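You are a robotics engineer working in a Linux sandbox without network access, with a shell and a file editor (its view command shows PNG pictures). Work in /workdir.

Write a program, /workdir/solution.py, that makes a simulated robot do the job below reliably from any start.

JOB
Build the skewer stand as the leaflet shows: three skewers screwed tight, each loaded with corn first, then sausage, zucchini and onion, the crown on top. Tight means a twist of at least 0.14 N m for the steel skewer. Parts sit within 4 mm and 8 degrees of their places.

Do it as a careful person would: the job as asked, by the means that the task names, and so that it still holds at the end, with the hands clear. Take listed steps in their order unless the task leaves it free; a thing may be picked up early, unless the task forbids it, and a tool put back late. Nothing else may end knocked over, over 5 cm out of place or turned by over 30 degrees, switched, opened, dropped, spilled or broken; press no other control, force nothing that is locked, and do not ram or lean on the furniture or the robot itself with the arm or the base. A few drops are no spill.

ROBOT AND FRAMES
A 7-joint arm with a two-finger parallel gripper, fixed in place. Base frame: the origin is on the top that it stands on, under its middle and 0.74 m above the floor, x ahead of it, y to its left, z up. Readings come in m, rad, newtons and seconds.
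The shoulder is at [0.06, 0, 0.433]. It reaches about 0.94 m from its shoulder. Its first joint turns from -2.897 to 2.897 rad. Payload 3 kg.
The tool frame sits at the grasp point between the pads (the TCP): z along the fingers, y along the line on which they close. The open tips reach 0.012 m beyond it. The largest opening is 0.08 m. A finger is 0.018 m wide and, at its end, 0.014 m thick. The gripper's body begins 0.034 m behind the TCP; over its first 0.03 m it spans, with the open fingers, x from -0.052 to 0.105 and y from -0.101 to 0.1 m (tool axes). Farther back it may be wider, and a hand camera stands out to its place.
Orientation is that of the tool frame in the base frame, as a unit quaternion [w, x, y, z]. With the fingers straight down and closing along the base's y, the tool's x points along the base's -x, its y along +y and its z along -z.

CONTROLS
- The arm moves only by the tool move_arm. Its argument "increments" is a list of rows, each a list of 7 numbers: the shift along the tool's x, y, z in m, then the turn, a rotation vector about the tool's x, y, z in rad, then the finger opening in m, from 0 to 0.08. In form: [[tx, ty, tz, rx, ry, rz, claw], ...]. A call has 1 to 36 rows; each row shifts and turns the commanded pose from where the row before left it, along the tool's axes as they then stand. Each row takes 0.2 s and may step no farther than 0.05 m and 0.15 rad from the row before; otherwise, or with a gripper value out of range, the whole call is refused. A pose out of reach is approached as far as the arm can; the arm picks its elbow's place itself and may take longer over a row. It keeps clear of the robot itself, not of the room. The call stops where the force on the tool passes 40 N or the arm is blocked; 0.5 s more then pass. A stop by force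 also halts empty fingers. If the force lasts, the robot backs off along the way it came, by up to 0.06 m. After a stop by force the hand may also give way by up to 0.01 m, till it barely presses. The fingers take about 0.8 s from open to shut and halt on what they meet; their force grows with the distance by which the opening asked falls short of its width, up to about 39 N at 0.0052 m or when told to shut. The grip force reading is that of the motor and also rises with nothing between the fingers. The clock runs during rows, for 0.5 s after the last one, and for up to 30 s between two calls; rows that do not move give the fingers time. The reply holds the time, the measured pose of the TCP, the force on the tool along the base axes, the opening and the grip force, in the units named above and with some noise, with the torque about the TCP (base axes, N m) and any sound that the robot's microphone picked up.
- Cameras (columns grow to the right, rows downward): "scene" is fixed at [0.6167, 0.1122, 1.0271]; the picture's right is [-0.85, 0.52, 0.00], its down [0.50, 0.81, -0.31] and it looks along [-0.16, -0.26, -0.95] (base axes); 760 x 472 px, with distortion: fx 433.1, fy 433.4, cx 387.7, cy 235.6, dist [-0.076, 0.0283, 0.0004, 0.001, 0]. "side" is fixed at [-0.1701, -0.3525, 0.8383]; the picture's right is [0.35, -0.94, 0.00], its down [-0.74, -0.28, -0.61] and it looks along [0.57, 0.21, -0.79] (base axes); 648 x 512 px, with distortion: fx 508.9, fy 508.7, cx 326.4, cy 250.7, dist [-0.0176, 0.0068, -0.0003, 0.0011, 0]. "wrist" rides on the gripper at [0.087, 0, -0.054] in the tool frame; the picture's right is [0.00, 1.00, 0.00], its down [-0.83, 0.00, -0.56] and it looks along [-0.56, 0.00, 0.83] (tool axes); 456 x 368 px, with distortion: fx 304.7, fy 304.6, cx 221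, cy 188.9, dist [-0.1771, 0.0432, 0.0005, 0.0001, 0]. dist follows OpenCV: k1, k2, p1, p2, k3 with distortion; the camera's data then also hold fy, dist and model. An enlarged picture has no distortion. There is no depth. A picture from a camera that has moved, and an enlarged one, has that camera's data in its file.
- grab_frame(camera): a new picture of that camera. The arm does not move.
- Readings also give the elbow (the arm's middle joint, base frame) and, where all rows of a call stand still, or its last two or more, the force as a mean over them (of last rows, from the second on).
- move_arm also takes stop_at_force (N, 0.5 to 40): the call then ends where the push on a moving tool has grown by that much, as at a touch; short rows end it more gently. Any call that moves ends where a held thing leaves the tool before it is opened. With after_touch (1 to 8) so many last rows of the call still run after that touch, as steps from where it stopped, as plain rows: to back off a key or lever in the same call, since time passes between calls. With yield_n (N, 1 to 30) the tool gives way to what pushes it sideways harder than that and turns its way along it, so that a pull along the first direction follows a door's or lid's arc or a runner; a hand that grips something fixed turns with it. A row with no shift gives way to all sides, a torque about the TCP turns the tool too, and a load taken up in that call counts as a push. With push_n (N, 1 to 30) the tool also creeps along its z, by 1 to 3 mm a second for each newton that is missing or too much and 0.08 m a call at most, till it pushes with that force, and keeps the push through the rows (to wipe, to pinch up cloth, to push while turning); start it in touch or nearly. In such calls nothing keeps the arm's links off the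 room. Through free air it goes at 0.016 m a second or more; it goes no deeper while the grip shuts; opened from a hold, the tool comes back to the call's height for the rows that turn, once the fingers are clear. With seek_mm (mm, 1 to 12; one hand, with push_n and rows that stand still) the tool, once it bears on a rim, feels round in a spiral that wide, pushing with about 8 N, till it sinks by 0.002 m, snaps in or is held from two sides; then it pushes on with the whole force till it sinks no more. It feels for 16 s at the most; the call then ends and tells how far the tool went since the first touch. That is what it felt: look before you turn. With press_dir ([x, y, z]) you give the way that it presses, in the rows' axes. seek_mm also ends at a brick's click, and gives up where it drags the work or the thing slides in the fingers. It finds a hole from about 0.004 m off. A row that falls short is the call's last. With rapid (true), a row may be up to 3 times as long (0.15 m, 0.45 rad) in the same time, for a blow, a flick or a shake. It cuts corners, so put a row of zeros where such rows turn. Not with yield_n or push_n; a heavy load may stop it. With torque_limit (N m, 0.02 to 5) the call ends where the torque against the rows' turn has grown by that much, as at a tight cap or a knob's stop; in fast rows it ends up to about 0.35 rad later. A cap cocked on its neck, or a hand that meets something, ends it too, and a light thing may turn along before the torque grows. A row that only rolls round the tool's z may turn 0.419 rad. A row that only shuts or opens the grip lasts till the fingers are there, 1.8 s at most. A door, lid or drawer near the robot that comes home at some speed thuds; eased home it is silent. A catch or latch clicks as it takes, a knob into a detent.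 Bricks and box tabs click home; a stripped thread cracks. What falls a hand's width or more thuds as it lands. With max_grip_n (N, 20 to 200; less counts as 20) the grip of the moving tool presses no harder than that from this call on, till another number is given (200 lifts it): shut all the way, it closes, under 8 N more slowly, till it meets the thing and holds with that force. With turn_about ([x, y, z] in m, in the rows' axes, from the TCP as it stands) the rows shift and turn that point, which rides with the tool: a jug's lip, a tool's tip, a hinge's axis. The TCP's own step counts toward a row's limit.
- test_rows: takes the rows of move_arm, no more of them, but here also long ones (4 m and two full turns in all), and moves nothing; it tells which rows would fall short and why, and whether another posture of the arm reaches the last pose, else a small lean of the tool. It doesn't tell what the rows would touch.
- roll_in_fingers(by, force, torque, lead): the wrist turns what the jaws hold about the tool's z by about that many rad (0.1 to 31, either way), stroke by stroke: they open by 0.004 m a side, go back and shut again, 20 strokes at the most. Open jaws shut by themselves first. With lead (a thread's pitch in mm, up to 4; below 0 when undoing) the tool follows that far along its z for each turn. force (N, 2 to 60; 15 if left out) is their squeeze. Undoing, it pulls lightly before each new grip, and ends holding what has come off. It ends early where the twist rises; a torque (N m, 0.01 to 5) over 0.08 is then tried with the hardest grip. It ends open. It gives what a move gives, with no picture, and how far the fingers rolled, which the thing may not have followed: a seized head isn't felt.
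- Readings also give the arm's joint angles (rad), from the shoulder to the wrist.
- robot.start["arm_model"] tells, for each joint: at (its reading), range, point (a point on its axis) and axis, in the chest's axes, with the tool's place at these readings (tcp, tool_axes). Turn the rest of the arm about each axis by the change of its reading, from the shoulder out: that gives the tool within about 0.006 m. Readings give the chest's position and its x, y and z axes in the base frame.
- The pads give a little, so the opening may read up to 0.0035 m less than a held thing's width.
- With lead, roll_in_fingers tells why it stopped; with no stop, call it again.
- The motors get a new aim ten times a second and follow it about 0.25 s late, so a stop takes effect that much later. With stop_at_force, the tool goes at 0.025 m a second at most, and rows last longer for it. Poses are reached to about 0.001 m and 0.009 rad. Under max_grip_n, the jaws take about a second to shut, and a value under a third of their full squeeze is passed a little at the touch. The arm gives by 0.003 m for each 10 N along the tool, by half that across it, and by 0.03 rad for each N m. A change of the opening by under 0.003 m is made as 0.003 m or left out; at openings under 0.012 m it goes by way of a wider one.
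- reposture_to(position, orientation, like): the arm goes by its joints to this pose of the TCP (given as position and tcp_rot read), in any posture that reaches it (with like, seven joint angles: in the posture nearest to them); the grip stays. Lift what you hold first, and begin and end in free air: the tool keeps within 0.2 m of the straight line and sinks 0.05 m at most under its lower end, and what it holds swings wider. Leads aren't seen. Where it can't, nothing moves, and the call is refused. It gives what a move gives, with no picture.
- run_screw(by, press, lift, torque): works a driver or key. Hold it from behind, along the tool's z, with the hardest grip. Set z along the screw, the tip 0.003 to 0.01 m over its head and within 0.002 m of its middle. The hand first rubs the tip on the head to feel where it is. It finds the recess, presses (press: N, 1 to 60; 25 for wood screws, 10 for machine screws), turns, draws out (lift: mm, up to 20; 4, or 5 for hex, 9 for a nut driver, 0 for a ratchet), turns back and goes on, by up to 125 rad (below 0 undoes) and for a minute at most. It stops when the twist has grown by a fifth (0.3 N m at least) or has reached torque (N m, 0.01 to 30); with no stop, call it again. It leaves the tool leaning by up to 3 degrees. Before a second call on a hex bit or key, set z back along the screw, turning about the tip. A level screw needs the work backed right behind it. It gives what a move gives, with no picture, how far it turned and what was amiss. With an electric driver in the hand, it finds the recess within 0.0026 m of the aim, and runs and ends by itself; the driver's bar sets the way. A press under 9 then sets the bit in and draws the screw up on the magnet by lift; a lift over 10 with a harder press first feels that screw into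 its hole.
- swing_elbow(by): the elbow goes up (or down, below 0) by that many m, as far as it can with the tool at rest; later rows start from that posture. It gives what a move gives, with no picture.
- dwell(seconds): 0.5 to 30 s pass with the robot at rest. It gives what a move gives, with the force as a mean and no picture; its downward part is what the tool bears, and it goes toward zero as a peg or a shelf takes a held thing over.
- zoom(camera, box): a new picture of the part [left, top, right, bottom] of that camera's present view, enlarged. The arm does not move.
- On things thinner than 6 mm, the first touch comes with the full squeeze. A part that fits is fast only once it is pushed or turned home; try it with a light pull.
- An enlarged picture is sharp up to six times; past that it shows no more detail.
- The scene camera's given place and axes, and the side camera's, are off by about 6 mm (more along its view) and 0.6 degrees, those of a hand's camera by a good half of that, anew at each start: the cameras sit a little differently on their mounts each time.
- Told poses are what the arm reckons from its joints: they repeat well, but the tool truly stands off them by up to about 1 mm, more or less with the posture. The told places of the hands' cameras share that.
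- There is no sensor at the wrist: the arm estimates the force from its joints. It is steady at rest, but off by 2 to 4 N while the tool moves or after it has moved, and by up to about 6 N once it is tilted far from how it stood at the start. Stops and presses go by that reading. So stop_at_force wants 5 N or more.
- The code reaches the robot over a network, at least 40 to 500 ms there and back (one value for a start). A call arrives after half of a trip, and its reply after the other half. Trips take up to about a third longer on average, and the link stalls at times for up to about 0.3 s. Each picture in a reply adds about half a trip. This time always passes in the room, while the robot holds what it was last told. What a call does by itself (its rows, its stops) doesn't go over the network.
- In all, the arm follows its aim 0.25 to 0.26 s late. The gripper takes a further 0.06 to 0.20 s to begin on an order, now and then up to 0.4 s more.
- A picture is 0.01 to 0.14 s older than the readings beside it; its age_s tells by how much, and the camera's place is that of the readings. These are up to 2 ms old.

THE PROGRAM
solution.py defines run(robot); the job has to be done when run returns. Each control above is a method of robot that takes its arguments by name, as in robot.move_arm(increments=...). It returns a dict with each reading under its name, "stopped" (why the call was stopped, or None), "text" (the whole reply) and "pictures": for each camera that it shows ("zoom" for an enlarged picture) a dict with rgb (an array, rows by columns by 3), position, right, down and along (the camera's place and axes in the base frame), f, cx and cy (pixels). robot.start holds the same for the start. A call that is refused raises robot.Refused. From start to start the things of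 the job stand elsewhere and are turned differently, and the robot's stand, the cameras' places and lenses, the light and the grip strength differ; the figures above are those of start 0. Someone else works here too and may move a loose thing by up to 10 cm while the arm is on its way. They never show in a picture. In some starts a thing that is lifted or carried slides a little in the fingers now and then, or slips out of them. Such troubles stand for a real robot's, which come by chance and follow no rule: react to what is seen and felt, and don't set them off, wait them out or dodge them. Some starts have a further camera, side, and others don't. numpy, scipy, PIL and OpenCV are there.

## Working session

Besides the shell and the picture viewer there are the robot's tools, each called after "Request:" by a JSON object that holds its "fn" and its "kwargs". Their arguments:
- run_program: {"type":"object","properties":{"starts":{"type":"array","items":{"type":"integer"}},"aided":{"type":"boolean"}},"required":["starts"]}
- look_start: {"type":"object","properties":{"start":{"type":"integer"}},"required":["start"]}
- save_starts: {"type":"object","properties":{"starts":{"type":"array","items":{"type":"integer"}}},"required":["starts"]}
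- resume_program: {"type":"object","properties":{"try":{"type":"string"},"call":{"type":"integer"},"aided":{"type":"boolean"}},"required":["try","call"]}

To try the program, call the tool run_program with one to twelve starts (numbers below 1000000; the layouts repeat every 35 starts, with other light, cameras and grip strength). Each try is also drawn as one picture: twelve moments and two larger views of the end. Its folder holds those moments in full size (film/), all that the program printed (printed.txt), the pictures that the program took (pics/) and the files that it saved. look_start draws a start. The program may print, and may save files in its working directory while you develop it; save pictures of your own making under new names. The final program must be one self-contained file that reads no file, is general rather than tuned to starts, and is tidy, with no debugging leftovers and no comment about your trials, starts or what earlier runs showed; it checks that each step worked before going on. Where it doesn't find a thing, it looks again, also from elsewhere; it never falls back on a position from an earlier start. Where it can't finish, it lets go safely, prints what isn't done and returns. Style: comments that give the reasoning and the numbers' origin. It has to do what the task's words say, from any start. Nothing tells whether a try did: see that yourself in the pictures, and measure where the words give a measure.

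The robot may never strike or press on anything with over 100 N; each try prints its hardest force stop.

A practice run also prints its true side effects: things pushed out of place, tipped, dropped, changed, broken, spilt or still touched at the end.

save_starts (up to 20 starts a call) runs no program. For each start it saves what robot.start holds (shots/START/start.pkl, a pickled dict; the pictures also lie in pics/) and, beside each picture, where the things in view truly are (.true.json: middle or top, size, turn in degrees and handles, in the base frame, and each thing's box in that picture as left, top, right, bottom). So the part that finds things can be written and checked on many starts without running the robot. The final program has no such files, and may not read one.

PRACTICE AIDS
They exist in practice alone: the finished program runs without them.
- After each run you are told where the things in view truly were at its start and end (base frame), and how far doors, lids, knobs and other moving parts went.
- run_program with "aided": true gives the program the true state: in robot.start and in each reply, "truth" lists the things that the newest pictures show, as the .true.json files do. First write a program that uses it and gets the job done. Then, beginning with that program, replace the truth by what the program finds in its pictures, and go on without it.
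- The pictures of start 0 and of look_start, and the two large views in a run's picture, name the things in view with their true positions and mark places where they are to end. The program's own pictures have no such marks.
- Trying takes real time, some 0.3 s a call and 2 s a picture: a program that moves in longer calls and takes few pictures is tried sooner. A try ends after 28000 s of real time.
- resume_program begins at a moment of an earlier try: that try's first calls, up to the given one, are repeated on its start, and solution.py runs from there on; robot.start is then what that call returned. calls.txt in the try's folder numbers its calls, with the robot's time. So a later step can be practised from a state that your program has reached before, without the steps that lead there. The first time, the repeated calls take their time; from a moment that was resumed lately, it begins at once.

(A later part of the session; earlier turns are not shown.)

```bash
cd /workdir; wc -l src/*.py solution.py; ls dev runs | head -100
```

```text
    88 src/a_base.py
   105 src/b_view.py
    85 src/c_room.py
   128 src/d_fit.py
   134 src/e_spot.py
    55 src/e_tshapes.py
   194 src/f_world.py
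   122 src/g_arm.py
   259 src/h_plan.py
   194 src/i_scout.py
   161 src/j_hand.py
   117 src/k_job.py
  1711 solution.py
  3353 total
dev:
aid.py
ba0.py
c0.py
cal.pkl
common.py
corners.pkl
data.py
dims.py
e1.py
e10.py
e11.py
e12.py
e13.py
e14.py
e15.py
e2.py
e3.py
e4.py
e5.py
e6.py
e7.py
e8.py
e9.py
hand.py
lib.py
mk.py
mont.py
rooms.pkl
sub.py
sv.py
t0.py
t1.py
t10.py
t11.py
t12.py
t13.py
t14.py
t15.py
t16.py
t17.py
t18.py
t19.py
t2.py
t20.py
t21.py
t22.py
t23.py
t24.py
t3.py
t4.py
t5.py
t6.py
t7.py
t8.py
t8b.py
t9.py
trace.py

runs:
003_start1
004_start1
005_start1
006_start1
007_start1
008_start1
009_start2
010_start2
011_start1
012_start1
013_start0
013_start24
013_start5
013_start8
014_start1
014_start10
014_start14
014_start16
014_start17
014_start19
014_start2
014_start25
014_start3
014_start34
014_start4
014_start7
015_start26
016_start1
016_start19
016_start24
016_start26
016_start5
017_start1
018_start1
019_start1
020_start0
020_start2
020_start3
020_start5
```

```bash
cd /workdir; cat src/a_base.py src/b_view.py src/c_room.py
```

```text
"""Build the upright skewer stand of the leaflet.

The hand camera surveys the table, is calibrated on the pan, and then looks at each part
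again just before it is taken and just before it is put on. Lengths are in m, angles in
rad; a pose is a 4 x 4 matrix. Sizes of parts, room and hand were measured in calibrated
pictures, except where a comment names the robot's description.
"""
from collections import namedtuple
from functools import cache
from itertools import chain, permutations, product

import cv2
import numpy as np
from scipy.spatial import cKDTree
from scipy.spatial.transform import Rotation

UP = np.array([0.0, 0.0, 1.0])
TURN = 2 * np.pi


# ---------------------------------------------------------------------------- geometry

def pose(position=(0, 0, 0), turn=(0, 0, 0)):
    """A pose from a position and either a rotation vector or a matrix of axes."""
    result = np.eye(4)
    result[:3, :3] = turn if np.ndim(turn) == 2 else Rotation.from_rotvec(turn).as_matrix()
    result[:3, 3] = position
    return result


def place(frame, points):
    return np.asarray(points) @ frame[:3, :3].T + frame[:3, 3]


def inverse(frame):
    return pose(-frame[:3, 3] @ frame[:3, :3], frame[:3, :3].T)


def shifted(frame, by):
    return pose(by) @ frame


def rotation_vector(matrix):
    return Rotation.from_matrix(matrix[:3, :3]).as_rotvec()


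def unit(vectors):
    return vectors / (np.linalg.norm(vectors, axis=-1, keepdims=True) + 1e-12)


def dot(a, b):
    return (a * b).sum(-1, keepdims=True)


def heading(vector):
    return np.arctan2(vector[1], vector[0])


def level(angle):
    """The level unit vector with this heading."""
    return np.stack([np.cos(angle), np.sin(angle), np.zeros_like(angle)], -1)


def wrap(angle, period=TURN):
    return (angle + period / 2) % period - period / 2


def tilt(frame):
    return np.arccos(np.clip(frame[2, 2], -1, 1))


def apart(a, b):
    """Distance on the table's plane."""
    return np.linalg.norm(np.asarray(a)[..., :2] - np.asarray(b)[..., :2], axis=-1)


def circle(radius, height, count=48, centre=(0, 0, 0)):
    return radius * level(np.arange(count) * TURN / count) + height * UP + centre


def line(start, end, step):
    count = int(np.ceil(np.linalg.norm(np.subtract(end, start)) / step)) + 1
    return np.linspace(start, end, count)


def ramp(value, low, high):
    """0 at low, 1 at high and straight between."""
    return np.clip((value - low) / (high - low), 0, 1)


# ---------------------------------------------------------------------------- pictures

class Camera:
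    """What all pictures of the hand camera share: its true seat and its colour cast."""

    def __init__(self, start):
        model = start["arm_model"]
        tool = pose(start["position"], np.transpose(model["tool_axes"]))
        self.seat = inverse(tool) @ self.told_pose(start["pictures"]["wrist"])
        self.error = np.eye(4)
        self.doubt = 0.005  # how far the told place may be off until it is calibrated
        self.wood = np.zeros(2)

    @staticmethod
    def told_pose(picture):
        axes = np.stack([picture[name] for name in ("right", "down", "along")], 1)
        return pose(picture["position"], Rotation.from_matrix(axes).as_matrix())


class View:
    """One picture of the hand camera, read by points in the base frame."""

    def __init__(self, picture, camera, opening):
        self.camera, self.opening = camera, opening
        self.told = camera.told_pose(picture)
        self.tool = self.told @ inverse(camera.seat)
        self.focal = np.array([picture["f"], picture.get("fy", picture["f"])])
        self.middle = np.array([picture["cx"], picture["cy"]])
        self.distortion = picture.get("dist", (0, 0, 0, 0, 0))
        self.rgb = cv2.GaussianBlur(picture["rgb"].astype(np.float32), (0, 0), 0.7)
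        self.open = np.ones(self.rgb.shape[:2], np.uint8)
        self.open[:2], self.open[-2:], self.open[:, :2], self.open[:, -2:] = 0, 0, 0, 0
        for side in (-1, 1):
            self.hide(place(self.tool, self.finger(side)))

    def finger(self, side):
        """Corners round a finger, in tool axes, grown by the doubt in the camera's seat."""
        grow, inner = self.camera.doubt, self.opening / 2
        return [(x * (0.011 + grow), side * (inner + y), z)
                for x in (-1, 1)
                for y, z in ((-grow, 0.013 + grow), (0.016 + grow, 0.013 + grow),
                             (-grow, -0.03), (0.03 + grow, -0.03))]

    def hide(self, corners):
        """Leave out the part of the picture that a near body with these corners covers."""
        hull = cv2.convexHull(np.round(self.pixels(corners)).astype(np.int32))
        cv2.fillConvexPoly(self.open, hull, 0)

    @property
    def pose(self):
        return self.told @ self.camera.error

    @property
    def eye(self):
        return self.pose[:3, 3]

    def footprint(self):
        """Middle and half the side of a square that holds what the view shows of the table."""
        axis = self.pose[:3, 2]
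        reach = self.eye[2] / max(-axis[2], 0.6)
        return self.eye + reach * axis, min(0.9 * reach, 0.45)

    def pixels(self, points, error=None):
        frame = self.pose if error is None else self.told @ error
        local = (np.asarray(points) - frame[:3, 3]) @ frame[:3, :3]
        flat = local[..., :2] / np.maximum(local[..., 2:], 1e-4)
        # The lens model holds only inside the picture: keep what lies far out, far out.
        x, y = flat[..., 0].clip(-3, 3), flat[..., 1].clip(-3, 3)
        k1, k2, p1, p2, k3 = self.distortion
        r2 = np.minimum(x * x + y * y, 1.6)
        gain = 1 + r2 * (k1 + r2 * (k2 + r2 * k3))
        bent = np.stack([x * gain + 2 * p1 * x * y + p2 * (r2 + 2 * x * x),
                         y * gain + 2 * p2 * x * y + p1 * (r2 + 2 * y * y)], -1)
        return bent * self.focal + self.middle

    def read(self, pixels):
        """Colours at a grid of pixels, and whether each is in open view."""
        grid = np.atleast_2d(pixels.T).T.astype(np.float32).reshape(len(pixels), -1, 2)
        rgb = cv2.remap(self.rgb, grid, None, cv2.INTER_LINEAR, borderMode=cv2.BORDER_REPLICATE)
        seen = cv2.remap(self.open, grid, None, cv2.INTER_NEAREST) > 0
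        return rgb.reshape(*pixels.shape[:-1], 3), seen.reshape(pixels.shape[:-1])

    def tones(self, points):
        """Brightness, warmth and pinkness at these points, and whether each is seen.

        All three are logarithms, so shadow changes only the first. Warmth (red over blue)
        and pinkness (red and blue over green) count from the table's wood, which takes out
        the colour cast of the light and the camera.
        """
        rgb, seen = self.read(self.pixels(points))
        red, green, blue = np.moveaxis(np.log(rgb + 4), -1, 0)
        return Tones((red + green + blue) / 3, red - blue - self.camera.wood[0],
                     red + blue - 2 * green - self.camera.wood[1], seen)


Tones = namedtuple("Tones", "bright warm pink seen")


def plan_grid(centre, half, cell, height):
    """Points of a level square, as rows by columns by 3."""
    steps = np.arange(-half, half + cell / 2, cell)
    x, y = np.meshgrid(steps + centre[0], steps + centre[1])
    return np.stack([x, y, np.full_like(x, height)], -1)


# ---------------------------------------------------------------------------- the room

def plan_of(views, cell):
    """A plan of the table's plane: each cell has the tones of the view most nearly above."""
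    points = plan_grid((0.3, 0.0), 0.95, cell, 0.0)
    nearest = np.full(points.shape[:2], np.inf)
    layers = np.zeros((3, *nearest.shape), np.float32)
    for view in views:
        tones = view.tones(points)
        distance = np.where(tones.seen, apart(points, view.eye), np.inf)
        layers = np.where(distance < nearest, tones[:3], layers)
        nearest = np.minimum(nearest, distance)
    return points, Tones(*layers, np.isfinite(nearest))


def wood_colour(views):
    """Warmth and pinkness of the table: of all bright colours near the robot, the commonest."""
    points, plan = plan_of(views, 0.01)
    near = plan.seen & (apart(points, (0, 0)) < 0.6)
    near &= plan.bright > np.percentile(plan.bright[near], 80) - 0.7
    near &= plan.warm > np.percentile(plan.warm[near], 35)
    return views[0].camera.wood + [np.median(plan.warm[near]), np.median(plan.pink[near])]


# The table stands in a corner. Its own axes start there: x along the side wall, y along the
# back wall. The leaflet, an A3 card, leans towards the back wall.
TABLE_DEPTH = 0.795
LEAFLET_FROM, LEAFLET_TO, LEAFLET_FOOT = 0.232, 0.662, 0.19
LEAFLET_LEAN, LEAFLET_TOP = np.radians(30), 0.26
LEAFLET = np.array([(LEAFLET_FOOT - height * np.tan(LEAFLET_LEAN), side, height) for side, height in (
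    (LEAFLET_FROM, 0), (LEAFLET_TO, 0), (LEAFLET_TO, LEAFLET_TOP), (LEAFLET_FROM, LEAFLET_TOP))])
BOARD_HEIGHT = 0.009
BOARD = np.array([[0.207, 0.112, -0.01], [0.498, 0.33, BOARD_HEIGHT]])  # the cutting board
WORK_WIDTH = 0.92  # beyond it stand the jars and the leaflet of another job
BORDERS = [  # where the wood ends at something pale, with the wood on the left
    ((0.05, 0, 0), (TABLE_DEPTH - 0.02, 0, 0)),
    ((LEAFLET_FOOT, LEAFLET_TO, 0), (LEAFLET_FOOT, LEAFLET_FROM, 0)),
    ((-0.005, 0.95, 0), (-0.005, 0.02, 0)),
]


def find_corner(views):
    """The pose of the table's corner, from a search of all places and headings."""
    cell = 0.01
    points, plan = plan_of(views, cell)
    wood = np.where(plan.seen, ramp(plan.warm, -0.4, -0.15) - 0.5, 0).astype(np.float32)
    wood[plan.warm > 0.55] = 0  # floor and cupboards are browner still and tell nothing
    best_score, best = -np.inf, None
    for angle in np.radians(np.arange(0, 360, 2)):
        pattern = np.zeros((201, 201), np.float32)
        for (start, end), step in product(BORDERS, (-4, -3, -2, -1, 1, 2, 3, 4)):
            inward = level(heading(np.subtract(end, start)) + TURN / 4)
            strip = place(pose(turn=angle * UP), line(start, end, cell) + step * cell * inward)
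            column, row, _ = np.round(strip / cell).astype(int).T + 100
            pattern[row, column] = np.sign(step)
        score = cv2.filter2D(wood, -1, pattern, borderType=cv2.BORDER_CONSTANT)
        if score.max() > best_score:
            best_score, best = score.max(), pose(points.reshape(-1, 3)[score.argmax()], angle * UP)
    return best


def corner_shape(eye):
    """The foot of the side wall and of the leaflet: the two that the hand comes close to."""
    return np.vstack([straight_edge(start, end, COOLER, 0.006) for start, end in BORDERS[:2]])


def leaflet_shape(eye):
    a, b, c, d = LEAFLET
    return np.vstack([straight_edge(a, b, WARMER, 0.008), straight_edge(b, c, DARKER, 0.004),
                      straight_edge(c, d, ANY, 0.008), straight_edge(d, a, DARKER, 0.004)])


def board_shape(eye):
    corners = Box(*BOARD).corners[[1, 5, 7, 3, 1]]
    return np.vstack([straight_edge(start, end, WARMER, 0.006) for start, end in zip(corners, corners[1:])])


def find_room(views):
    """Leaflet and board stand square to the walls, but not always in the same place."""
    corner = fit(corner_shape, find_corner(views), views, (0.01, 0.01, 0, 0, 0, 0.025), 0.03, slack=0.002).pose
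    leaflet = fit(leaflet_shape, corner, views, (0.005, 0.025, 0, 0, 0, 0.005), 0.06, slack=0.002).pose
    board = fit(board_shape, corner, views, (0.012, 0.012, 0, 0, 0, 0.005), 0.03, slack=0.002).pose
    return Room(corner, leaflet, board)
```

```bash
cd /workdir; cat src/d_fit.py src/e_spot.py src/e_tshapes.py
```

```text
# ---------------------------------------------------------------------------- fitting outlines

# A shape is a function of the eye's place (in the shape's axes) that lists the edges in sight.
# Walking along an edge, its inside is on the left. The contrast says how brightness, warmth
# and pinkness change from the inside out; ANY takes whatever change there is.
ANY, BRIGHTER, DARKER, WARMER, COOLER = (0, 0, 0), (1, 0, 0), (-1, 0, 0), (0, 1, 0), (0, -1, 0)
TONE_AXES = np.array([[1 / 3, 1 / 3, 1 / 3], [1, 0, -1], [1, -2, 1]])
CLEAR_EDGE = 0.12  # change over two pixels; grain alone stays under half of it
Fit = namedtuple("Fit", "pose support count")


def edge(points, along, contrast):
    return np.hstack([points, np.broadcast_to(along, np.shape(points)),
                      np.broadcast_to(contrast, np.shape(points))])


def straight_edge(start, end, contrast, step=0.002):
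    return edge(line(start, end, step), np.subtract(end, start), contrast)


def round_edge(radius, height, contrast, centre=(0, 0, 0), count=48, keep=None):
    """A level circle; keep picks its points by their outward directions and places."""
    outward, points = circle(1, 0, count), circle(radius, height, count, centre)
    edges = edge(points, np.cross(UP, outward), contrast)
    return edges if keep is None else edges[keep(outward, points)]


def facing(eye, low, high):
    """Picks the points of a circle by the cosine between their outward direction and the eye."""
    def keep(outward, points):
        sight = (eye - points) / np.linalg.norm(eye - points, axis=1, keepdims=True)
        cosine = (outward * sight).sum(1)
        return (cosine >= low) & (cosine <= high)
    return keep


class Probe:
    """Strength of the picture's edges across each point of a shape, as a view shows it."""

    def __init__(self, view, shape, frame, reach):
        edges = shape(place(inverse(frame), view.eye))
        body, along, contrast = edges[:, :3], edges[:, 3:6], edges[:, 6:]
        pixels = view.pixels(place(frame, body))
        tangent = view.pixels(place(frame, body + 1e-4 * along)) - pixels
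        tangent /= np.linalg.norm(tangent, axis=1, keepdims=True) + 1e-12
        normal = tangent[:, ::-1] * [-1, 1]
        depth = np.linalg.norm(place(frame, body) - view.eye, axis=1)
        self.scale = np.median(depth) / view.focal[0]  # m for each pixel
        self.half = int(np.clip(reach / self.scale, 3, 45))
        across = np.arange(-self.half - 1, self.half + 2)[None, :, None] * normal[:, None]
        strips = [view.read(pixels[:, None] + across + side * tangent[:, None]) for side in (-1.5, 0, 1.5)]
        rgb, seen = np.mean([strip[0] for strip in strips], 0), strips[1][1]
        slope = (rgb[:, 2:] - rgb[:, :-2]) / (rgb.mean(1, keepdims=True) + 8) @ TONE_AXES.T
        strength = np.where(contrast.any(1)[:, None], (slope * contrast[:, None]).sum(2),
                            np.linalg.norm(slope * [1, 0.7, 0.5], axis=2))
        strength *= seen[:, 2:] & seen[:, :-2]
        use = seen[:, self.half - 1:self.half + 4].all(1)
        self.strength, self.use = strength[use], use
        # How far each point moves across its edge, in pixels, as the shape's pose (six
        # numbers) and the camera's seat (six more) change.
        nudges = [pose(step[:3], step[3:]) for step in np.eye(6) * 1e-5]
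        moved = [view.pixels(place(frame @ nudge, body)) for nudge in nudges]
        moved += [view.pixels(place(frame, body), view.camera.error @ nudge) for nudge in nudges]
        self.gain = ((np.array(moved) - pixels) * normal).sum(2).T[use] / 1e-5

    def score(self, changes, blur):
        """For each trial change, how much edge there is within blur (m) of the moved points."""
        width = max(blur / self.scale, 0.5)
        near = cv2.dilate(self.strength.clip(0, 2.5 * CLEAR_EDGE), np.ones((1, 1 + 2 * int(width / 2))))
        near = cv2.GaussianBlur(near, (2 * int(width) + 3, 1), width / 2 + 0.3)
        near[:, [0, -1]] = 0
        index = np.round(changes @ self.gain.T).astype(int).clip(-self.half, self.half) + self.half
        return near[np.arange(len(near)), index].sum(1)

    def peaks(self):
        """Where the best edge lies for each point (m, outward), and whether it is a clear one."""
        strength, rows = self.strength, np.arange(len(self.strength))
        offset = np.arange(-self.half, self.half + 1)
        index = (strength * np.exp(-0.5 * (offset / self.half) ** 2))[:, 1:-1].argmax(1) + 1
        before, peak, after = (strength[rows, index + k] for k in (-1, 0, 1))
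        fine = 0.5 * (after - before) / np.maximum(2 * peak - before - after, 1e-6)
        clear = (peak > CLEAR_EDGE / 2) & (peak >= before) & (peak >= after)
        return (offset[index] + fine.clip(-0.5, 0.5)) * self.scale, clear * ramp(peak, 0, CLEAR_EDGE)


def fit(shape, guess, views, doubt, reach, seat_doubt=np.zeros(6), slack=0.0004):
    """Move a shape from its guessed pose till its edges lie on those in the views.

    doubt holds the spreads of the guess (shifts, then turns, in the shape's axes; 0 holds
    one fast) and reach how far its edges may be off. With seat_doubt the camera's seat is
    corrected too. slack is how far a real edge may lie from the ideal one.
    """
    camera, seat = views[0].camera, views[0].camera.error
    spread, change = np.r_[doubt, seat_doubt], np.zeros(12)

    def probes(within):
        camera.error = seat @ pose(change[6:9], change[9:])
        frame = guess @ pose(change[:3], change[3:6])
        found = (Probe(view, shape, frame, within) for view in views)
        return frame, [probe for probe in found if len(probe.gain) >= 8]

    # Textures hold many false edges, so random trials of the whole outline come first,
    # ever closer round the best so far.
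    random = np.random.default_rng(0)
    for share in (1, 0.5, 0.25):
        seen = probes(reach * share)[1]
        trials = random.normal(size=(1500, 12)) * spread * share
        trials[0] = 0
        score = sum((probe.score(trials, reach * share / 5) for probe in seen), np.zeros(len(trials)))
        change += trials[score.argmax()]
    # Then least squares. Errors along an outline are not independent: a view counts as a
    # dozen points, however many were read.
    for share in (4, 3, 2, 1.5, 1, 1):
        normal, right = np.eye(12), -change / np.maximum(spread, 1e-12)
        for probe in probes(max(2 * slack * share, 0.0))[1]:
            offset, clear = probe.peaks()
            limit = max(slack, probe.scale / 2)
            weight = clear / (1 + (offset / (limit * share)) ** 2) ** 2 * 12 / len(offset) / limit ** 2
            gain = probe.gain * probe.scale * spread
            normal, right = normal + gain.T * weight @ gain, right + gain.T * weight @ offset
        change += np.linalg.solve(normal, right) * spread
    frame, seen = probes(2 * slack)
    hits = [(clear > 0.5) & (abs(offset) < max(2 * slack, 1.2 * probe.scale))
            for probe in seen for offset, clear in [probe.peaks()]]
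    hits = np.concatenate(hits + [np.zeros(0)])
    return Fit(frame, hits.mean() if len(hits) else 0.0, len(hits))


# ---------------------------------------------------------------------------- the parts

# Every part's own axes start at the middle of its underside, with z up.
PAN_RADIUS, PAN_HEIGHT = 0.085, 0.018
HANDLE_END, HANDLE_SIDE = 0.1074, 0.022
HANDLE_UNDERSIDE, HANDLE_TOP = 0.0135, 0.0165
STUD_CIRCLE, STUD_TOP = 0.042, 0.025
FOOT_RADIUS, FOOT_HEIGHT = 0.0135, 0.018
ROD_RADIUS, SKEWER_LENGTH = 0.003, 0.156
HOLE_RADIUS = 0.004
RING_RADIUS, RING_HEIGHT = 0.0105, 0.004  # the crown's three rings
KNOB_RADIUS, KNOB_TOP = 0.011, 0.034

# face: radius of the cut face; cut and skin: warmth and pinkness of that face and of the side.
Food = namedtuple("Food", "radius height face cut skin")
FOODS = {  # in the leaflet's order
    "corn": Food(0.023, 0.028, 0.0212, (0.5, -0.62), (0.7, -0.8)),
    "sausage": Food(0.016, 0.026, 0.016, (-0.08, 0.38), (0.5, 0.5)),
    "zucchini": Food(0.0215, 0.022, 0.0211, (-0.36, -0.17), (-0.2, -0.7)),
    "onion": Food(0.023, 0.024, 0.0217, (-0.56, 0.3), (-0.4, 1.0)),
}
Sighting = namedtuple("Sighting", "score pose")
CELL = 0.0015


def ring_mean(layer, inner, outer, cell=CELL):
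    """For each cell of a plan, the layer's mean over a ring round it."""
    distance = apart(plan_grid((0, 0), np.ceil(outer / cell) * cell, cell, 0), (0, 0))
    kernel = ramp(distance, outer + cell / 2, outer - cell / 2)
    kernel *= ramp(distance, inner - cell / 2, inner + cell / 2) if inner else 1
    return cv2.filter2D(layer.astype(np.float32), -1, kernel / kernel.sum(), borderType=cv2.BORDER_CONSTANT)


def summits(score, points, least, spacing, cell=CELL):
    """The places where a score peaks above least, best first."""
    size = 2 * int(spacing / cell) + 1
    score = score.astype(np.float32)
    tops = (score >= cv2.dilate(score, np.ones((size, size)))) & (score > least)
    return sorted(zip(score[tops], points[tops]), key=lambda top: -top[0])


def likeness(tones, colour, warm_spread, pink_spread):
    return tones.seen * np.exp(-0.5 * (((tones.warm - colour[0]) / warm_spread) ** 2
                                       + ((tones.pink - colour[1]) / pink_spread) ** 2))


def steel(tones):
    """Bare steel mirrors the ceiling: it is far cooler than wood, and not dark."""
    return tones.seen * ramp(tones.warm, -0.25, -0.45)


def spot_food(view, kind, centre, half):
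    """Slices lying flat: a disc of the cut face's colour with a dark hole, which lids lack."""
    food = FOODS[kind]
    inner = 0.014 if kind == "corn" else 0.006  # corn has a pale core

    def face(tones):
        return likeness(tones, food.cut, *((0.5, 0.35) if kind == "corn" else (0.25, 0.15)))

    points = plan_grid(centre, half, CELL, food.height + BOARD_HEIGHT / 2)
    tones = view.tones(points)
    hole = ring_mean(tones.bright, 0.006, 0.009) - ring_mean(tones.bright, 0, 0.003)
    score = ring_mean(face(tones), inner, food.radius - 0.004) * hole.clip(0, 1)
    found = []
    for _, point in summits(score, points, 0.08, 0.012):
        # Edges and print pass that test on average; a slice passes it on all eight sides.
        rim = view.tones(circle(0.0075, 0, 32, point))
        ring = view.tones(circle((inner + food.radius - 0.004) / 2, 0, 32, point))
        depth = rim.bright.reshape(8, -1).mean(1).min() - view.tones(circle(0.002, 0, 8, point)).bright.mean()
        sides = np.sort(face(ring).reshape(8, -1).mean(1))
        value = rim.seen.all() * ramp(depth, 0.03, 0.25) * (sides.mean() + sides[1]) / 2
        found.append(Sighting(value, pose(point - (food.height + BOARD_HEIGHT / 2) * UP)))
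    return found


def spot_skewers(view, centre, half):
    """Standing skewers: the foot's top is a small cool disc with warmer things all round."""
    points = plan_grid(centre, half, CELL, FOOT_HEIGHT)
    tones = view.tones(points)
    step = ring_mean(tones.warm, 0.016, 0.021) - ring_mean(tones.warm, 0.005, 0.012)
    score = ring_mean(steel(tones), 0.005, 0.012) * ramp(step, 0.1, 0.7)
    score *= ramp(ring_mean(steel(tones), 0.017, 0.022), 0.5, 0.15)
    score *= ramp(ring_mean(tones.pink, 0.005, 0.012), 0.4, 0.25) * (ring_mean(tones.seen, 0, 0.018) > 0.9)
    return [Sighting(value, pose(point - FOOT_HEIGHT * UP))
            for value, point in summits(score, points, 0.2, 0.015)]


def spot_crown(view, centre, half):
    """A red knob with three steel arms round it."""
    points = plan_grid(centre, half, CELL, 0.03)
    tones = view.tones(points)
    red = tones.seen * ramp(tones.pink, 0.25, 0.6)
    found = []
    for _, point in summits(ring_mean(red, 0, 0.007) - ring_mean(red, 0.016, 0.022), points, 0.3, 0.015):
        angles = np.radians(np.arange(0, 360, 3))
        spokes = level(angles)[:, None] * np.linspace(0.018, 0.036, 8)[:, None] + [*point[:2], 0.004]
        around = view.tones(spokes)
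        arms = (steel(around) + 0.4 * ~around.seen).mean(1).reshape(3, -1).mean(0)
        contrast = arms - np.roll(arms, len(arms) // 2)
        contrast = contrast + np.roll(contrast, 1) + np.roll(contrast, -1)
        if contrast.max() / 3 > 0.2:
            found.append(Sighting(contrast.max() / 3, pose([*point[:2], 0], angles[contrast.argmax()] * UP)))
    return found


def spot_pan(view, centre, half):
    """A large dark, colourless disc; x points along its handle."""
    cell = 0.003
    points = plan_grid(centre, half, cell, PAN_HEIGHT)
    tones = view.tones(points)
    if not tones.seen.any():
        return []
    usual = np.percentile(tones.bright[tones.seen], 75)

    def iron(tones):
        return steel(tones) * ramp(tones.bright, usual - 0.3, usual - 0.6)

    score = ring_mean(iron(tones), 0.068, 0.082, cell) - ring_mean(iron(tones), 0.089, 0.103, cell)
    found = []
    for value, point in summits(score, points, 0.45, 0.05, cell):
        angles = np.radians(np.arange(0, 360, 2))
        tab = np.array(list(product(np.linspace(0.09, 0.104, 4), np.linspace(-0.018, 0.018, 9), [-0.003])))
        handle = iron(view.tones(np.array([place(pose(point, a * UP), tab) for a in angles]))).mean(1)
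        found.append(Sighting(value * handle.max(), pose(point - PAN_HEIGHT * UP, angles[handle.argmax()] * UP)))
    return found


def spot(view, kind, centre, half, least=0.3):
    """Parts of a kind that the view shows in a square round a place, best first."""
    special = {"pan": spot_pan, "skewer": spot_skewers, "crown": spot_crown}
    found = special[kind](view, centre, half) if kind in special else spot_food(view, kind, centre, half)
    return sorted((one for one in found if one.score >= least), key=lambda one: -one.score)


def pan_shape(eye):
    """The dark pan's outline against the table: its rim and the handle that is flush with it."""
    contrast = np.add(BRIGHTER, 0.5 * np.array(WARMER))

    def beside_handle(low, high):
        return lambda outward, points: facing(eye, low, high)(outward, points) & (outward[:, 0] < 0.95)

    edges = [round_edge(PAN_RADIUS, PAN_HEIGHT, contrast, count=120, keep=beside_handle(-1, 0)),
             round_edge(PAN_RADIUS, 0.0, contrast, count=120, keep=beside_handle(0.1, 1))]
    for start, end in (((0.087, -HANDLE_SIDE), (HANDLE_END - 0.003, -HANDLE_SIDE)),
                       ((HANDLE_END - 0.003, HANDLE_SIDE), (0.087, HANDLE_SIDE)),
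                       ((HANDLE_END, -0.016), (HANDLE_END, 0.016))):
        along = np.subtract(end, start)
        side_in_sight = (eye[:2] - start) @ [along[1], -along[0]] > 0
        height = HANDLE_UNDERSIDE if side_in_sight else HANDLE_TOP
        edges.append(straight_edge((*start, height), (*end, height), contrast, 0.001 if along[0] else 0.004))
    return np.vstack(edges)


def drum(eye, radius, low, high, contrast, waist=None):
    """The outline of an upright cylinder, which may bulge to a waist, and the rim of its top."""
    waist = waist or radius
    spread = np.arccos(min(waist / np.linalg.norm(eye[:2]), 1))
    right, left = (waist * level(heading(eye) + side * spread) for side in (1, -1))
    a, b = (low + share * (high - low) for share in (0.25, 0.75))
    return np.vstack([round_edge(radius, high, contrast, count=36, keep=facing(eye, -1, 0)),
                      round_edge(radius, high, ANY, count=36, keep=facing(eye, 0, 1)),
                      round_edge(radius, low, contrast, count=36, keep=facing(eye, 0.15, 1)),
                      straight_edge(right + a * UP, right + b * UP, contrast, 0.004),
                      straight_edge(left + b * UP, left + a * UP, contrast, 0.004)])


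def slice_shape(food):
    def shape(eye):
        return np.vstack([round_edge(HOLE_RADIUS, food.height, BRIGHTER, count=30),
                          drum(eye, food.face, 0.0, food.height, ANY, food.radius)])
    return shape


def skewer_shape(eye):
    """Only the top of the foot shows well: its side and the rod mirror the table."""
    return round_edge(FOOT_RADIUS, FOOT_HEIGHT, ANY)


def crown_shape(eye):
    edges = [drum(eye, KNOB_RADIUS, 0.012, KNOB_TOP, ANY)]
    for ring in circle(STUD_CIRCLE, 0, 3):
        edges += [round_edge(HOLE_RADIUS, RING_HEIGHT, ANY, ring, 16),
                  round_edge(RING_RADIUS, RING_HEIGHT, ANY, ring, 24, lambda outward, _: outward @ unit(ring) > -0.8)]
    return np.vstack(edges)


SHAPES = {"skewer": skewer_shape, "crown": crown_shape, **{kind: slice_shape(food) for kind, food in FOODS.items()}}
```

```bash
cd /workdir; cat src/f_world.py src/g_arm.py
```

```text
# ---------------------------------------------------------------------------- clearance

SHOULDER = np.array([0.06, 0.0, 0.433])  # from the robot's description
# Twist is the hand's heading less that of the arm; at 0 the camera is on the robot's side.
# The last joint allows -119 to 209 degrees, of which 14 at each end are kept in reserve.
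TWIST_MIDDLE, TWIST_PLAY = np.radians(45), np.radians(150)
PLATE = np.array([[-0.19, -0.13, 0.06], [0.157, 0.217, 0.102]])  # the robot's foot plate
THIRDS = np.array([pose(turn=k * TURN / 3 * UP) for k in range(3)])
AMPLE = 0.03  # any wider gap is as good as this one


class Box:
    """A block in some frame's axes, with its edges rounded by a radius."""

    def __init__(self, low, high, frame=np.eye(4), rounding=0.0):
        self.pose, self.rounding = frame @ pose(np.add(low, high) / 2), rounding
        self.half = (np.subtract(high, low) / 2 - rounding).clip(0)
        self.corners = place(self.pose, np.unique(self.half * list(product((-1, 1), repeat=3)), axis=0))

    def distance_within(self, points):
        """Distance of points given in the block's own axes; below 0 inside."""
        beyond = abs(points) - self.half
        return np.linalg.norm(beyond.clip(0), axis=-1) + beyond.max(-1).clip(max=0) - self.rounding

    def distance(self, points):
        return self.distance_within(place(inverse(self.pose), points))


def hand_boxes(opening):
    """The hand and wrist in tool axes."""
    boxes = [
        Box((-0.022, -0.102, -0.10), (0.022, 0.102, -0.034), rounding=0.008),  # body
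        Box((-0.053, -0.015, -0.083), (-0.02, 0.015, -0.045), rounding=0.003),  # cable socket
        Box((0.02, -0.005, -0.098), (0.085, 0.005, -0.071)),  # camera stalk
        Box((-0.013,) * 3, (0.013,) * 3, pose((0.094, 0, -0.068), (0, -0.597, 0))),  # camera
        Box((-0.044, -0.044, -0.156), (0.044, 0.044, -0.104), rounding=0.026),  # last link
        Box((-0.03, -0.094, -0.145), (0.03, 0, -0.10), rounding=0.02),  # its grip
        Box((-0.007, 0.03, -0.128), (0.007, 0.098, -0.09), rounding=0.007),  # the cable
        Box((-0.046, -0.046, -0.30), (0.046, 0.046, -0.11), rounding=0.046),  # its motor
    ]
    for side in (pose(), pose(turn=np.pi * UP)):
        boxes.append(Box((-0.009, opening / 2, -0.012), (0.009, opening / 2 + 0.014, 0.012), side))
        boxes.append(Box((-0.011, opening / 2, -0.037), (0.011, opening / 2 + 0.027, -0.012), side))
    return boxes


def drums(kind):
    """A part as upright cylinders: the middle of each one's underside, its radius and its height."""
    if kind in FOODS:
        return [(np.zeros(3), *FOODS[kind][:2])]
    if kind == "skewer":
        return [(np.zeros(3), FOOT_RADIUS, FOOT_HEIGHT), (np.zeros(3), ROD_RADIUS, SKEWER_LENGTH)]
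    if kind == "pan":
        return ([(np.zeros(3), PAN_RADIUS, PAN_HEIGHT)]
                + [((HANDLE_END - 0.01, side * (HANDLE_SIDE - 0.01), 0), 0.011, PAN_HEIGHT) for side in (-1, 1)]
                + [(stud, ROD_RADIUS, STUD_TOP) for stud in -circle(STUD_CIRCLE, 0, 3)])
    return ([(np.zeros(3), KNOB_RADIUS, KNOB_TOP)]
            + [(ring, RING_RADIUS, RING_HEIGHT) for ring in circle(STUD_CIRCLE, 0, 3)]
            + [(arm, 0.007, 2 * RING_HEIGHT) for arm in circle(STUD_CIRCLE / 2, 0, 3)])


def part_boxes(kind, frame):
    return [Box((-radius, -radius, 0), (radius, radius, height), frame @ pose(middle), min(radius, height) / 2.5)
            for middle, radius, height in drums(kind)]


@cache
def part_points(kind):
    """Points on a part's surface, 0.012 apart at most, so that no finger fits between."""
    return np.vstack([circle(radius, z, 3 + int(radius / 0.002), middle)
                      for middle, radius, height in drums(kind) for z in line([0], [height], 0.012)[:, 0]])


def hide_part(view, kind, frame):
    for middle, radius, height in drums(kind):
        view.hide(place(frame, np.vstack([circle(radius + 0.002, z, 12, middle) for z in (-0.001, height + 0.002)])))


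class Posture:
    """The arm's posture, with the elbow straight up, for each of some tool poses.

    The lengths are those of the arm's model: 0.327 from shoulder to elbow, 0.393 on to the
    wrist, 0.088 across to the last joint and 0.207 along that to the TCP. The forearm's own
    axis runs 0.212 rad steeper than the line from elbow to wrist.
    """
    UPPER, FORE, STRETCHED = 0.3266, 0.3928, 0.7194

    def __init__(self, tools):
        axis = tools[:, :3, 2]
        behind = tools[:, :3, 3] - 0.207 * axis
        hinge = left = unit(np.cross(UP, behind - SHOULDER))
        for _ in range(4):
            aside = unit(np.cross(hinge, axis))
            wrist = behind + 0.088 * aside
            span = np.linalg.norm(wrist - SHOULDER, axis=1, keepdims=True)
            out, left = (wrist - SHOULDER) / span, unit(np.cross(UP, wrist - SHOULDER))
            above = np.cross(out, left)
            bend = np.arccos(((span ** 2 + self.FORE ** 2 - self.UPPER ** 2) / (2 * span * self.FORE)).clip(-1, 1))
            forearm = np.cos(bend + 0.212) * out - np.sin(bend + 0.212) * above
            # Where forearm and tool are nearly in line, the elbow gives way instead of the hinge.
            across = np.cross(forearm, axis)
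            hinge = unit(across * np.sign(dot(across, left)) + 0.25 * left)
        elbow = wrist - self.FORE * (np.cos(bend) * out - np.sin(bend) * above)
        self.span = span[:, 0]
        self.wrist_bend = np.arctan2(dot(np.cross(forearm, axis), hinge), dot(forearm, axis))[:, 0]
        self.twist = np.arctan2(-dot(tools[:, :3, 0], hinge), dot(tools[:, :3, 0], aside))[:, 0]
        balls = [(wrist - back * forearm + side * hinge, 0.05)  # the forearm bulges to the left
                 for back in (0, 0.08, 0.16) for side in (0, 0.075)]
        balls += [(wrist - back * forearm, 0.065) for back in (0.24, 0.32)]
        balls += [(elbow + side * left, 0.07) for side in (-0.05, 0.05)]
        self.balls = np.stack([centre for centre, _ in balls], 1)
        self.radii = np.array([radius for _, radius in balls])

    def possible(self):
        """Whether the joints allow each pose: their ranges in the model, less a margin."""
        return ((self.span > 0.222) & (self.span < self.STRETCHED - 0.003) & (self.wrist_bend > -0.45)
                & (abs(wrap(self.twist - TWIST_MIDDLE)) < TWIST_PLAY))


class Room:
    """What stands fast: blocks, and points on the edges that could poke the hand's flat sides."""

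    def __init__(self, corner, leaflet, board):
        self.corner, self.frames = corner, (leaflet, board)
        slope = pose((LEAFLET_FOOT, 0, 0), (0, -LEAFLET_LEAN, 0))
        length = LEAFLET_TOP / np.cos(LEAFLET_LEAN)
        self.leaflet = Box((-0.13, LEAFLET_FROM, 0), (0, LEAFLET_TO, length), leaflet @ slope)
        self.board, self.plate = Box(*BOARD, board), Box(*PLATE)
        self.fixtures = [
            Box((-1, -1, -1), (2, 0, 2), corner),  # side wall
            Box((-1, -1, -1), (-0.005, 2, 2), corner),  # back wall
            Box((-1, 0.3, 0.23), (0.03, 2, 2), corner),  # its window frame
            self.leaflet,
            Box((-0.13, WORK_WIDTH, 0), (0, 2, length), corner @ slope),  # the other leaflet
            Box((0, WORK_WIDTH, 0), (0.52, 2, 0.13), corner),  # the jars
        ]
        self.robot = [self.plate, Box((-0.085, -0.085, -0.43), (0.085, 0.085, 0.1), pose(SHOULDER), 0.085)]
        rim = self.plate.corners[[1, 3, 7, 5, 1]]
        self.points = np.vstack([line(*place(leaflet, LEAFLET[side]), 0.006) for side in ([0, 3], [1, 2])]
                                + [line(a, b, 0.012) - drop * UP for a, b in zip(rim, rim[1:]) for drop in (0, 0.04)])

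    def distance(self, points, blocks=None):
        return np.min([block.distance(points) for block in blocks or self.fixtures + self.robot], 0)

    def headroom(self, points):
        """How far points are above the table or the cutting board."""
        return np.minimum(points[..., 2], self.board.distance(points))

    def rests(self, kind, frame):
        """How a part seen about here may lie, the likeliest first: flat, or propped on the board's edge."""
        spot, yaw = frame[:3, 3] * [1, 1, 0], heading(frame[:3, 0]) * UP
        local, half = place(inverse(self.board.pose), spot) * [1, 1, 0], self.board.half
        beyond = (abs(local) - half)[:2].max()
        found = [pose(spot + BOARD_HEIGHT * UP * (beyond < 0), yaw)]
        if kind in FOODS and -0.005 < beyond < FOODS[kind].radius + 0.015:
            radius, height = FOODS[kind][:2]
            outward = self.board.pose[:3, :3] @ unit((local - local.clip(0.01 - half, half - 0.01)) * [1, 1, 0])
            # Propped up, its top face lies about 0.007 farther out than its underside.
            lean = np.arctan(BOARD_HEIGHT / (radius + np.clip(beyond - 0.007, 0, radius)))
            propped = pose(spot + np.sin(lean) * (radius * UP - height * outward), lean * np.cross(UP, outward))
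            found.insert(0 if 0.004 < beyond < radius + 0.003 else 1, propped)
        return found

    def in_line(self, eye, point):
        """Whether neither the leaflet nor the plate lies between an eye and a point."""
        return self.distance(line(eye, point, 0.005), [self.leaflet, self.plate]).min() > 0

    def on_table(self, point, margin=0.0):
        x, y, _ = place(inverse(self.corner), point)
        return margin < x < TABLE_DEPTH - margin and margin < y < WORK_WIDTH - margin

    def clearance(self, tools, boxes, points):
        """For each tool pose, the least gap from arm and boxes to the room or these points."""
        gap = least_over_corners(self.distance, tools, boxes)
        points, arm = np.vstack([points, self.points]), Posture(tools)
        to_points = cKDTree(points[points[:, 2] > PLATE[1, 2] + 0.001]).query(arm.balls)[0]
        gap = np.minimum(gap, (np.minimum(self.distance(arm.balls, self.fixtures), to_points) - arm.radii).min(1))
        tree = cKDTree(points)
        for box in boxes:
            frames = tools @ box.pose
            near = tree.query_ball_point(frames[:, :3, 3], np.linalg.norm(box.half) + box.rounding + AMPLE)
            owner = np.repeat(np.arange(len(tools)), [len(some) for some in near])
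            offset = points[np.concatenate(near).astype(int)] - frames[owner, :3, 3]
            np.minimum.at(gap, owner, box.distance_within(np.einsum("ni,nij->nj", offset, frames[owner, :3, :3])))
        return np.minimum(gap, AMPLE)


def least_over_corners(distance, tools, boxes):
    """For each tool pose, the least of a distance over the rounded corners of these boxes."""
    corners = np.vstack([box.corners for box in boxes])
    rounding = np.concatenate([np.full(len(box.corners), box.rounding) for box in boxes])
    return (distance(corners @ tools[:, :3, :3].transpose(0, 2, 1) + tools[:, None, :3, 3]) - rounding).min(1)


# ---------------------------------------------------------------------------- the arm

FINGERS_DOWN = pose(turn=np.diag([-1.0, 1.0, -1.0]))
TOUCH = 6.0  # N; the force reading wanders by up to 4 N in motion


def bearing(point):
    return heading(point - SHOULDER)


def hand_pose(position, twist, pitch=0.0):
    """Fingers down; with a pitch above 0 the hand leans away from its camera."""
    position = np.asarray(position, float)
    return pose(position, (bearing(position) + twist) * UP) @ FINGERS_DOWN @ pose(turn=(0, pitch, 0))


def polar(tool):
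    """A tool pose as bearing, radius, height, twist and lean (two numbers)."""
    position, turn = tool[:3, 3], (tool @ FINGERS_DOWN)[:3, :3]
    _, _, z, w = Rotation.from_matrix(turn).as_quat()
    yaw = 2 * np.arctan2(z, w)
    lean = rotation_vector(pose(turn=-yaw * UP)[:3, :3] @ turn)
    twist = wrap(yaw - bearing(position) - TWIST_MIDDLE) + TWIST_MIDDLE
    return np.array([bearing(position), apart(position, SHOULDER), position[2], twist, *lean[:2]])


def from_polar(numbers):
    angle, radius, height, twist, *lean = numbers
    position = SHOULDER * [1, 1, 0] + radius * level(angle) + height * UP
    return pose(position, (angle + twist) * UP) @ pose(turn=(*lean, 0)) @ FINGERS_DOWN


def arc(start, end):
    """Poses from one to another, round the shoulder and within the last joint's range."""
    a, b = polar(start), polar(end)
    change = b - a
    length = np.linalg.norm([change[0] * max(a[1], b[1]), change[1], change[2]])
    angle = abs(change[0] + change[3]) + np.linalg.norm(change[4:])
    count = int(np.ceil(max(length / 0.045, angle / 0.135, 1e-9)))
    return [from_polar(a + change * k / count) for k in range(1, count + 1)]


def straight(start, end):
    shift, turn = end[:3, 3] - start[:3, 3], rotation_vector(end @ inverse(start))
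    count = int(np.ceil(max(np.linalg.norm(shift) / 0.049, np.linalg.norm(turn) / 0.148, 1e-9)))
    return [pose(start[:3, 3] + shift * k / count, pose(turn=turn * k / count)[:3, :3] @ start[:3, :3])
            for k in range(1, count + 1)]


class Arm:
    """Moves are worked out from the measured pose, so that errors do not add up."""

    def __init__(self, robot):
        self.robot, self.reading = robot, robot.start
        self.opening = min(robot.start["opening"], 0.08)

    @property
    def tool(self):
        w, x, y, z = self.reading["tcp_rot"]
        return pose(self.reading["position"], Rotation.from_quat([x, y, z, w]).as_matrix())

    def rows(self, poses, start=None):
        steps = [inverse(a) @ b for a, b in zip([self.tool if start is None else start, *poses], poses)]
        return [[*map(float, step[:3, 3]), *map(float, rotation_vector(step)), float(self.opening)]
                for step in steps]

    def send(self, rows, **options):
        """Run rows; returns whether they ran to their end."""
        for first in range(0, len(rows), 36):
            self.reading = self.robot.move_arm(increments=rows[first:first + 36], **options)
            if self.reading["stopped"]:
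                return False
        return True

    def still(self, count):
        return [[0.0] * 6 + [float(self.opening)]] * count

    def follow(self, poses, rest=0, **options):
        """Go through these poses in steps that a row allows, then stand for some rows."""
        steps = [step for a, b in zip([self.tool, *poses], poses) for step in straight(a, b)]
        return self.send(self.rows(steps) + self.still(rest), **options)

    def steer(self, point, target, steps):
        """Sink by 0.001 at a time, bringing a point of the tool over a target.

        The joints stick and slip by about 0.001 of the tool's way, so corrections at rest
        only hunt to and fro. In steady small steps the arm follows to 0.0002.
        """
        for count in range(steps):
            off = (target - place(self.tool, point)) * [1, 1, 0]
            if count and np.linalg.norm(off) < 0.0003:
                break
            self.follow([shifted(self.tool, (0.7 if count else 1) * off - 0.001 * UP)])

    def sink(self, depth, gently=0.0):
        """Go straight down till something is touched; over the first part in steps of 0.001."""
        stops = [*np.arange(0.001, min(gently, depth), 0.001), depth]
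        return self.follow([shifted(self.tool, -stop * UP) for stop in stops], stop_at_force=TOUCH)

    def grip(self, opening, **options):
        self.opening = opening
        self.send(self.still(1), **options)

    def reaches(self, poses):
        """Ask the robot whether it can follow these poses."""
        picks = np.unique(np.linspace(0, len(poses) - 1, 36).astype(int))
        reply = self.robot.test_rows(increments=self.rows([poses[k] for k in picks]))
        return "every row is in reach" in reply["text"]

    def swing_to(self, goal):
        """Go by the joints into the posture with the elbow straight above the forearm.

        On long sweeps by rows the elbow drifts aside, towards the post of the robot's stand.
        """
        x, y, z, w = map(float, Rotation.from_matrix(goal[:3, :3]).as_quat())
        angle, _, _, twist, _, _ = map(float, polar(goal))
        self.reading = self.robot.reposture_to(
            position=[float(value) for value in goal[:3, 3]], orientation=[w, x, y, z],
            like=[angle, -0.4, 0.0, 2.3, 0.0, 1.5, -twist])
        self.send(self.still(1))
```

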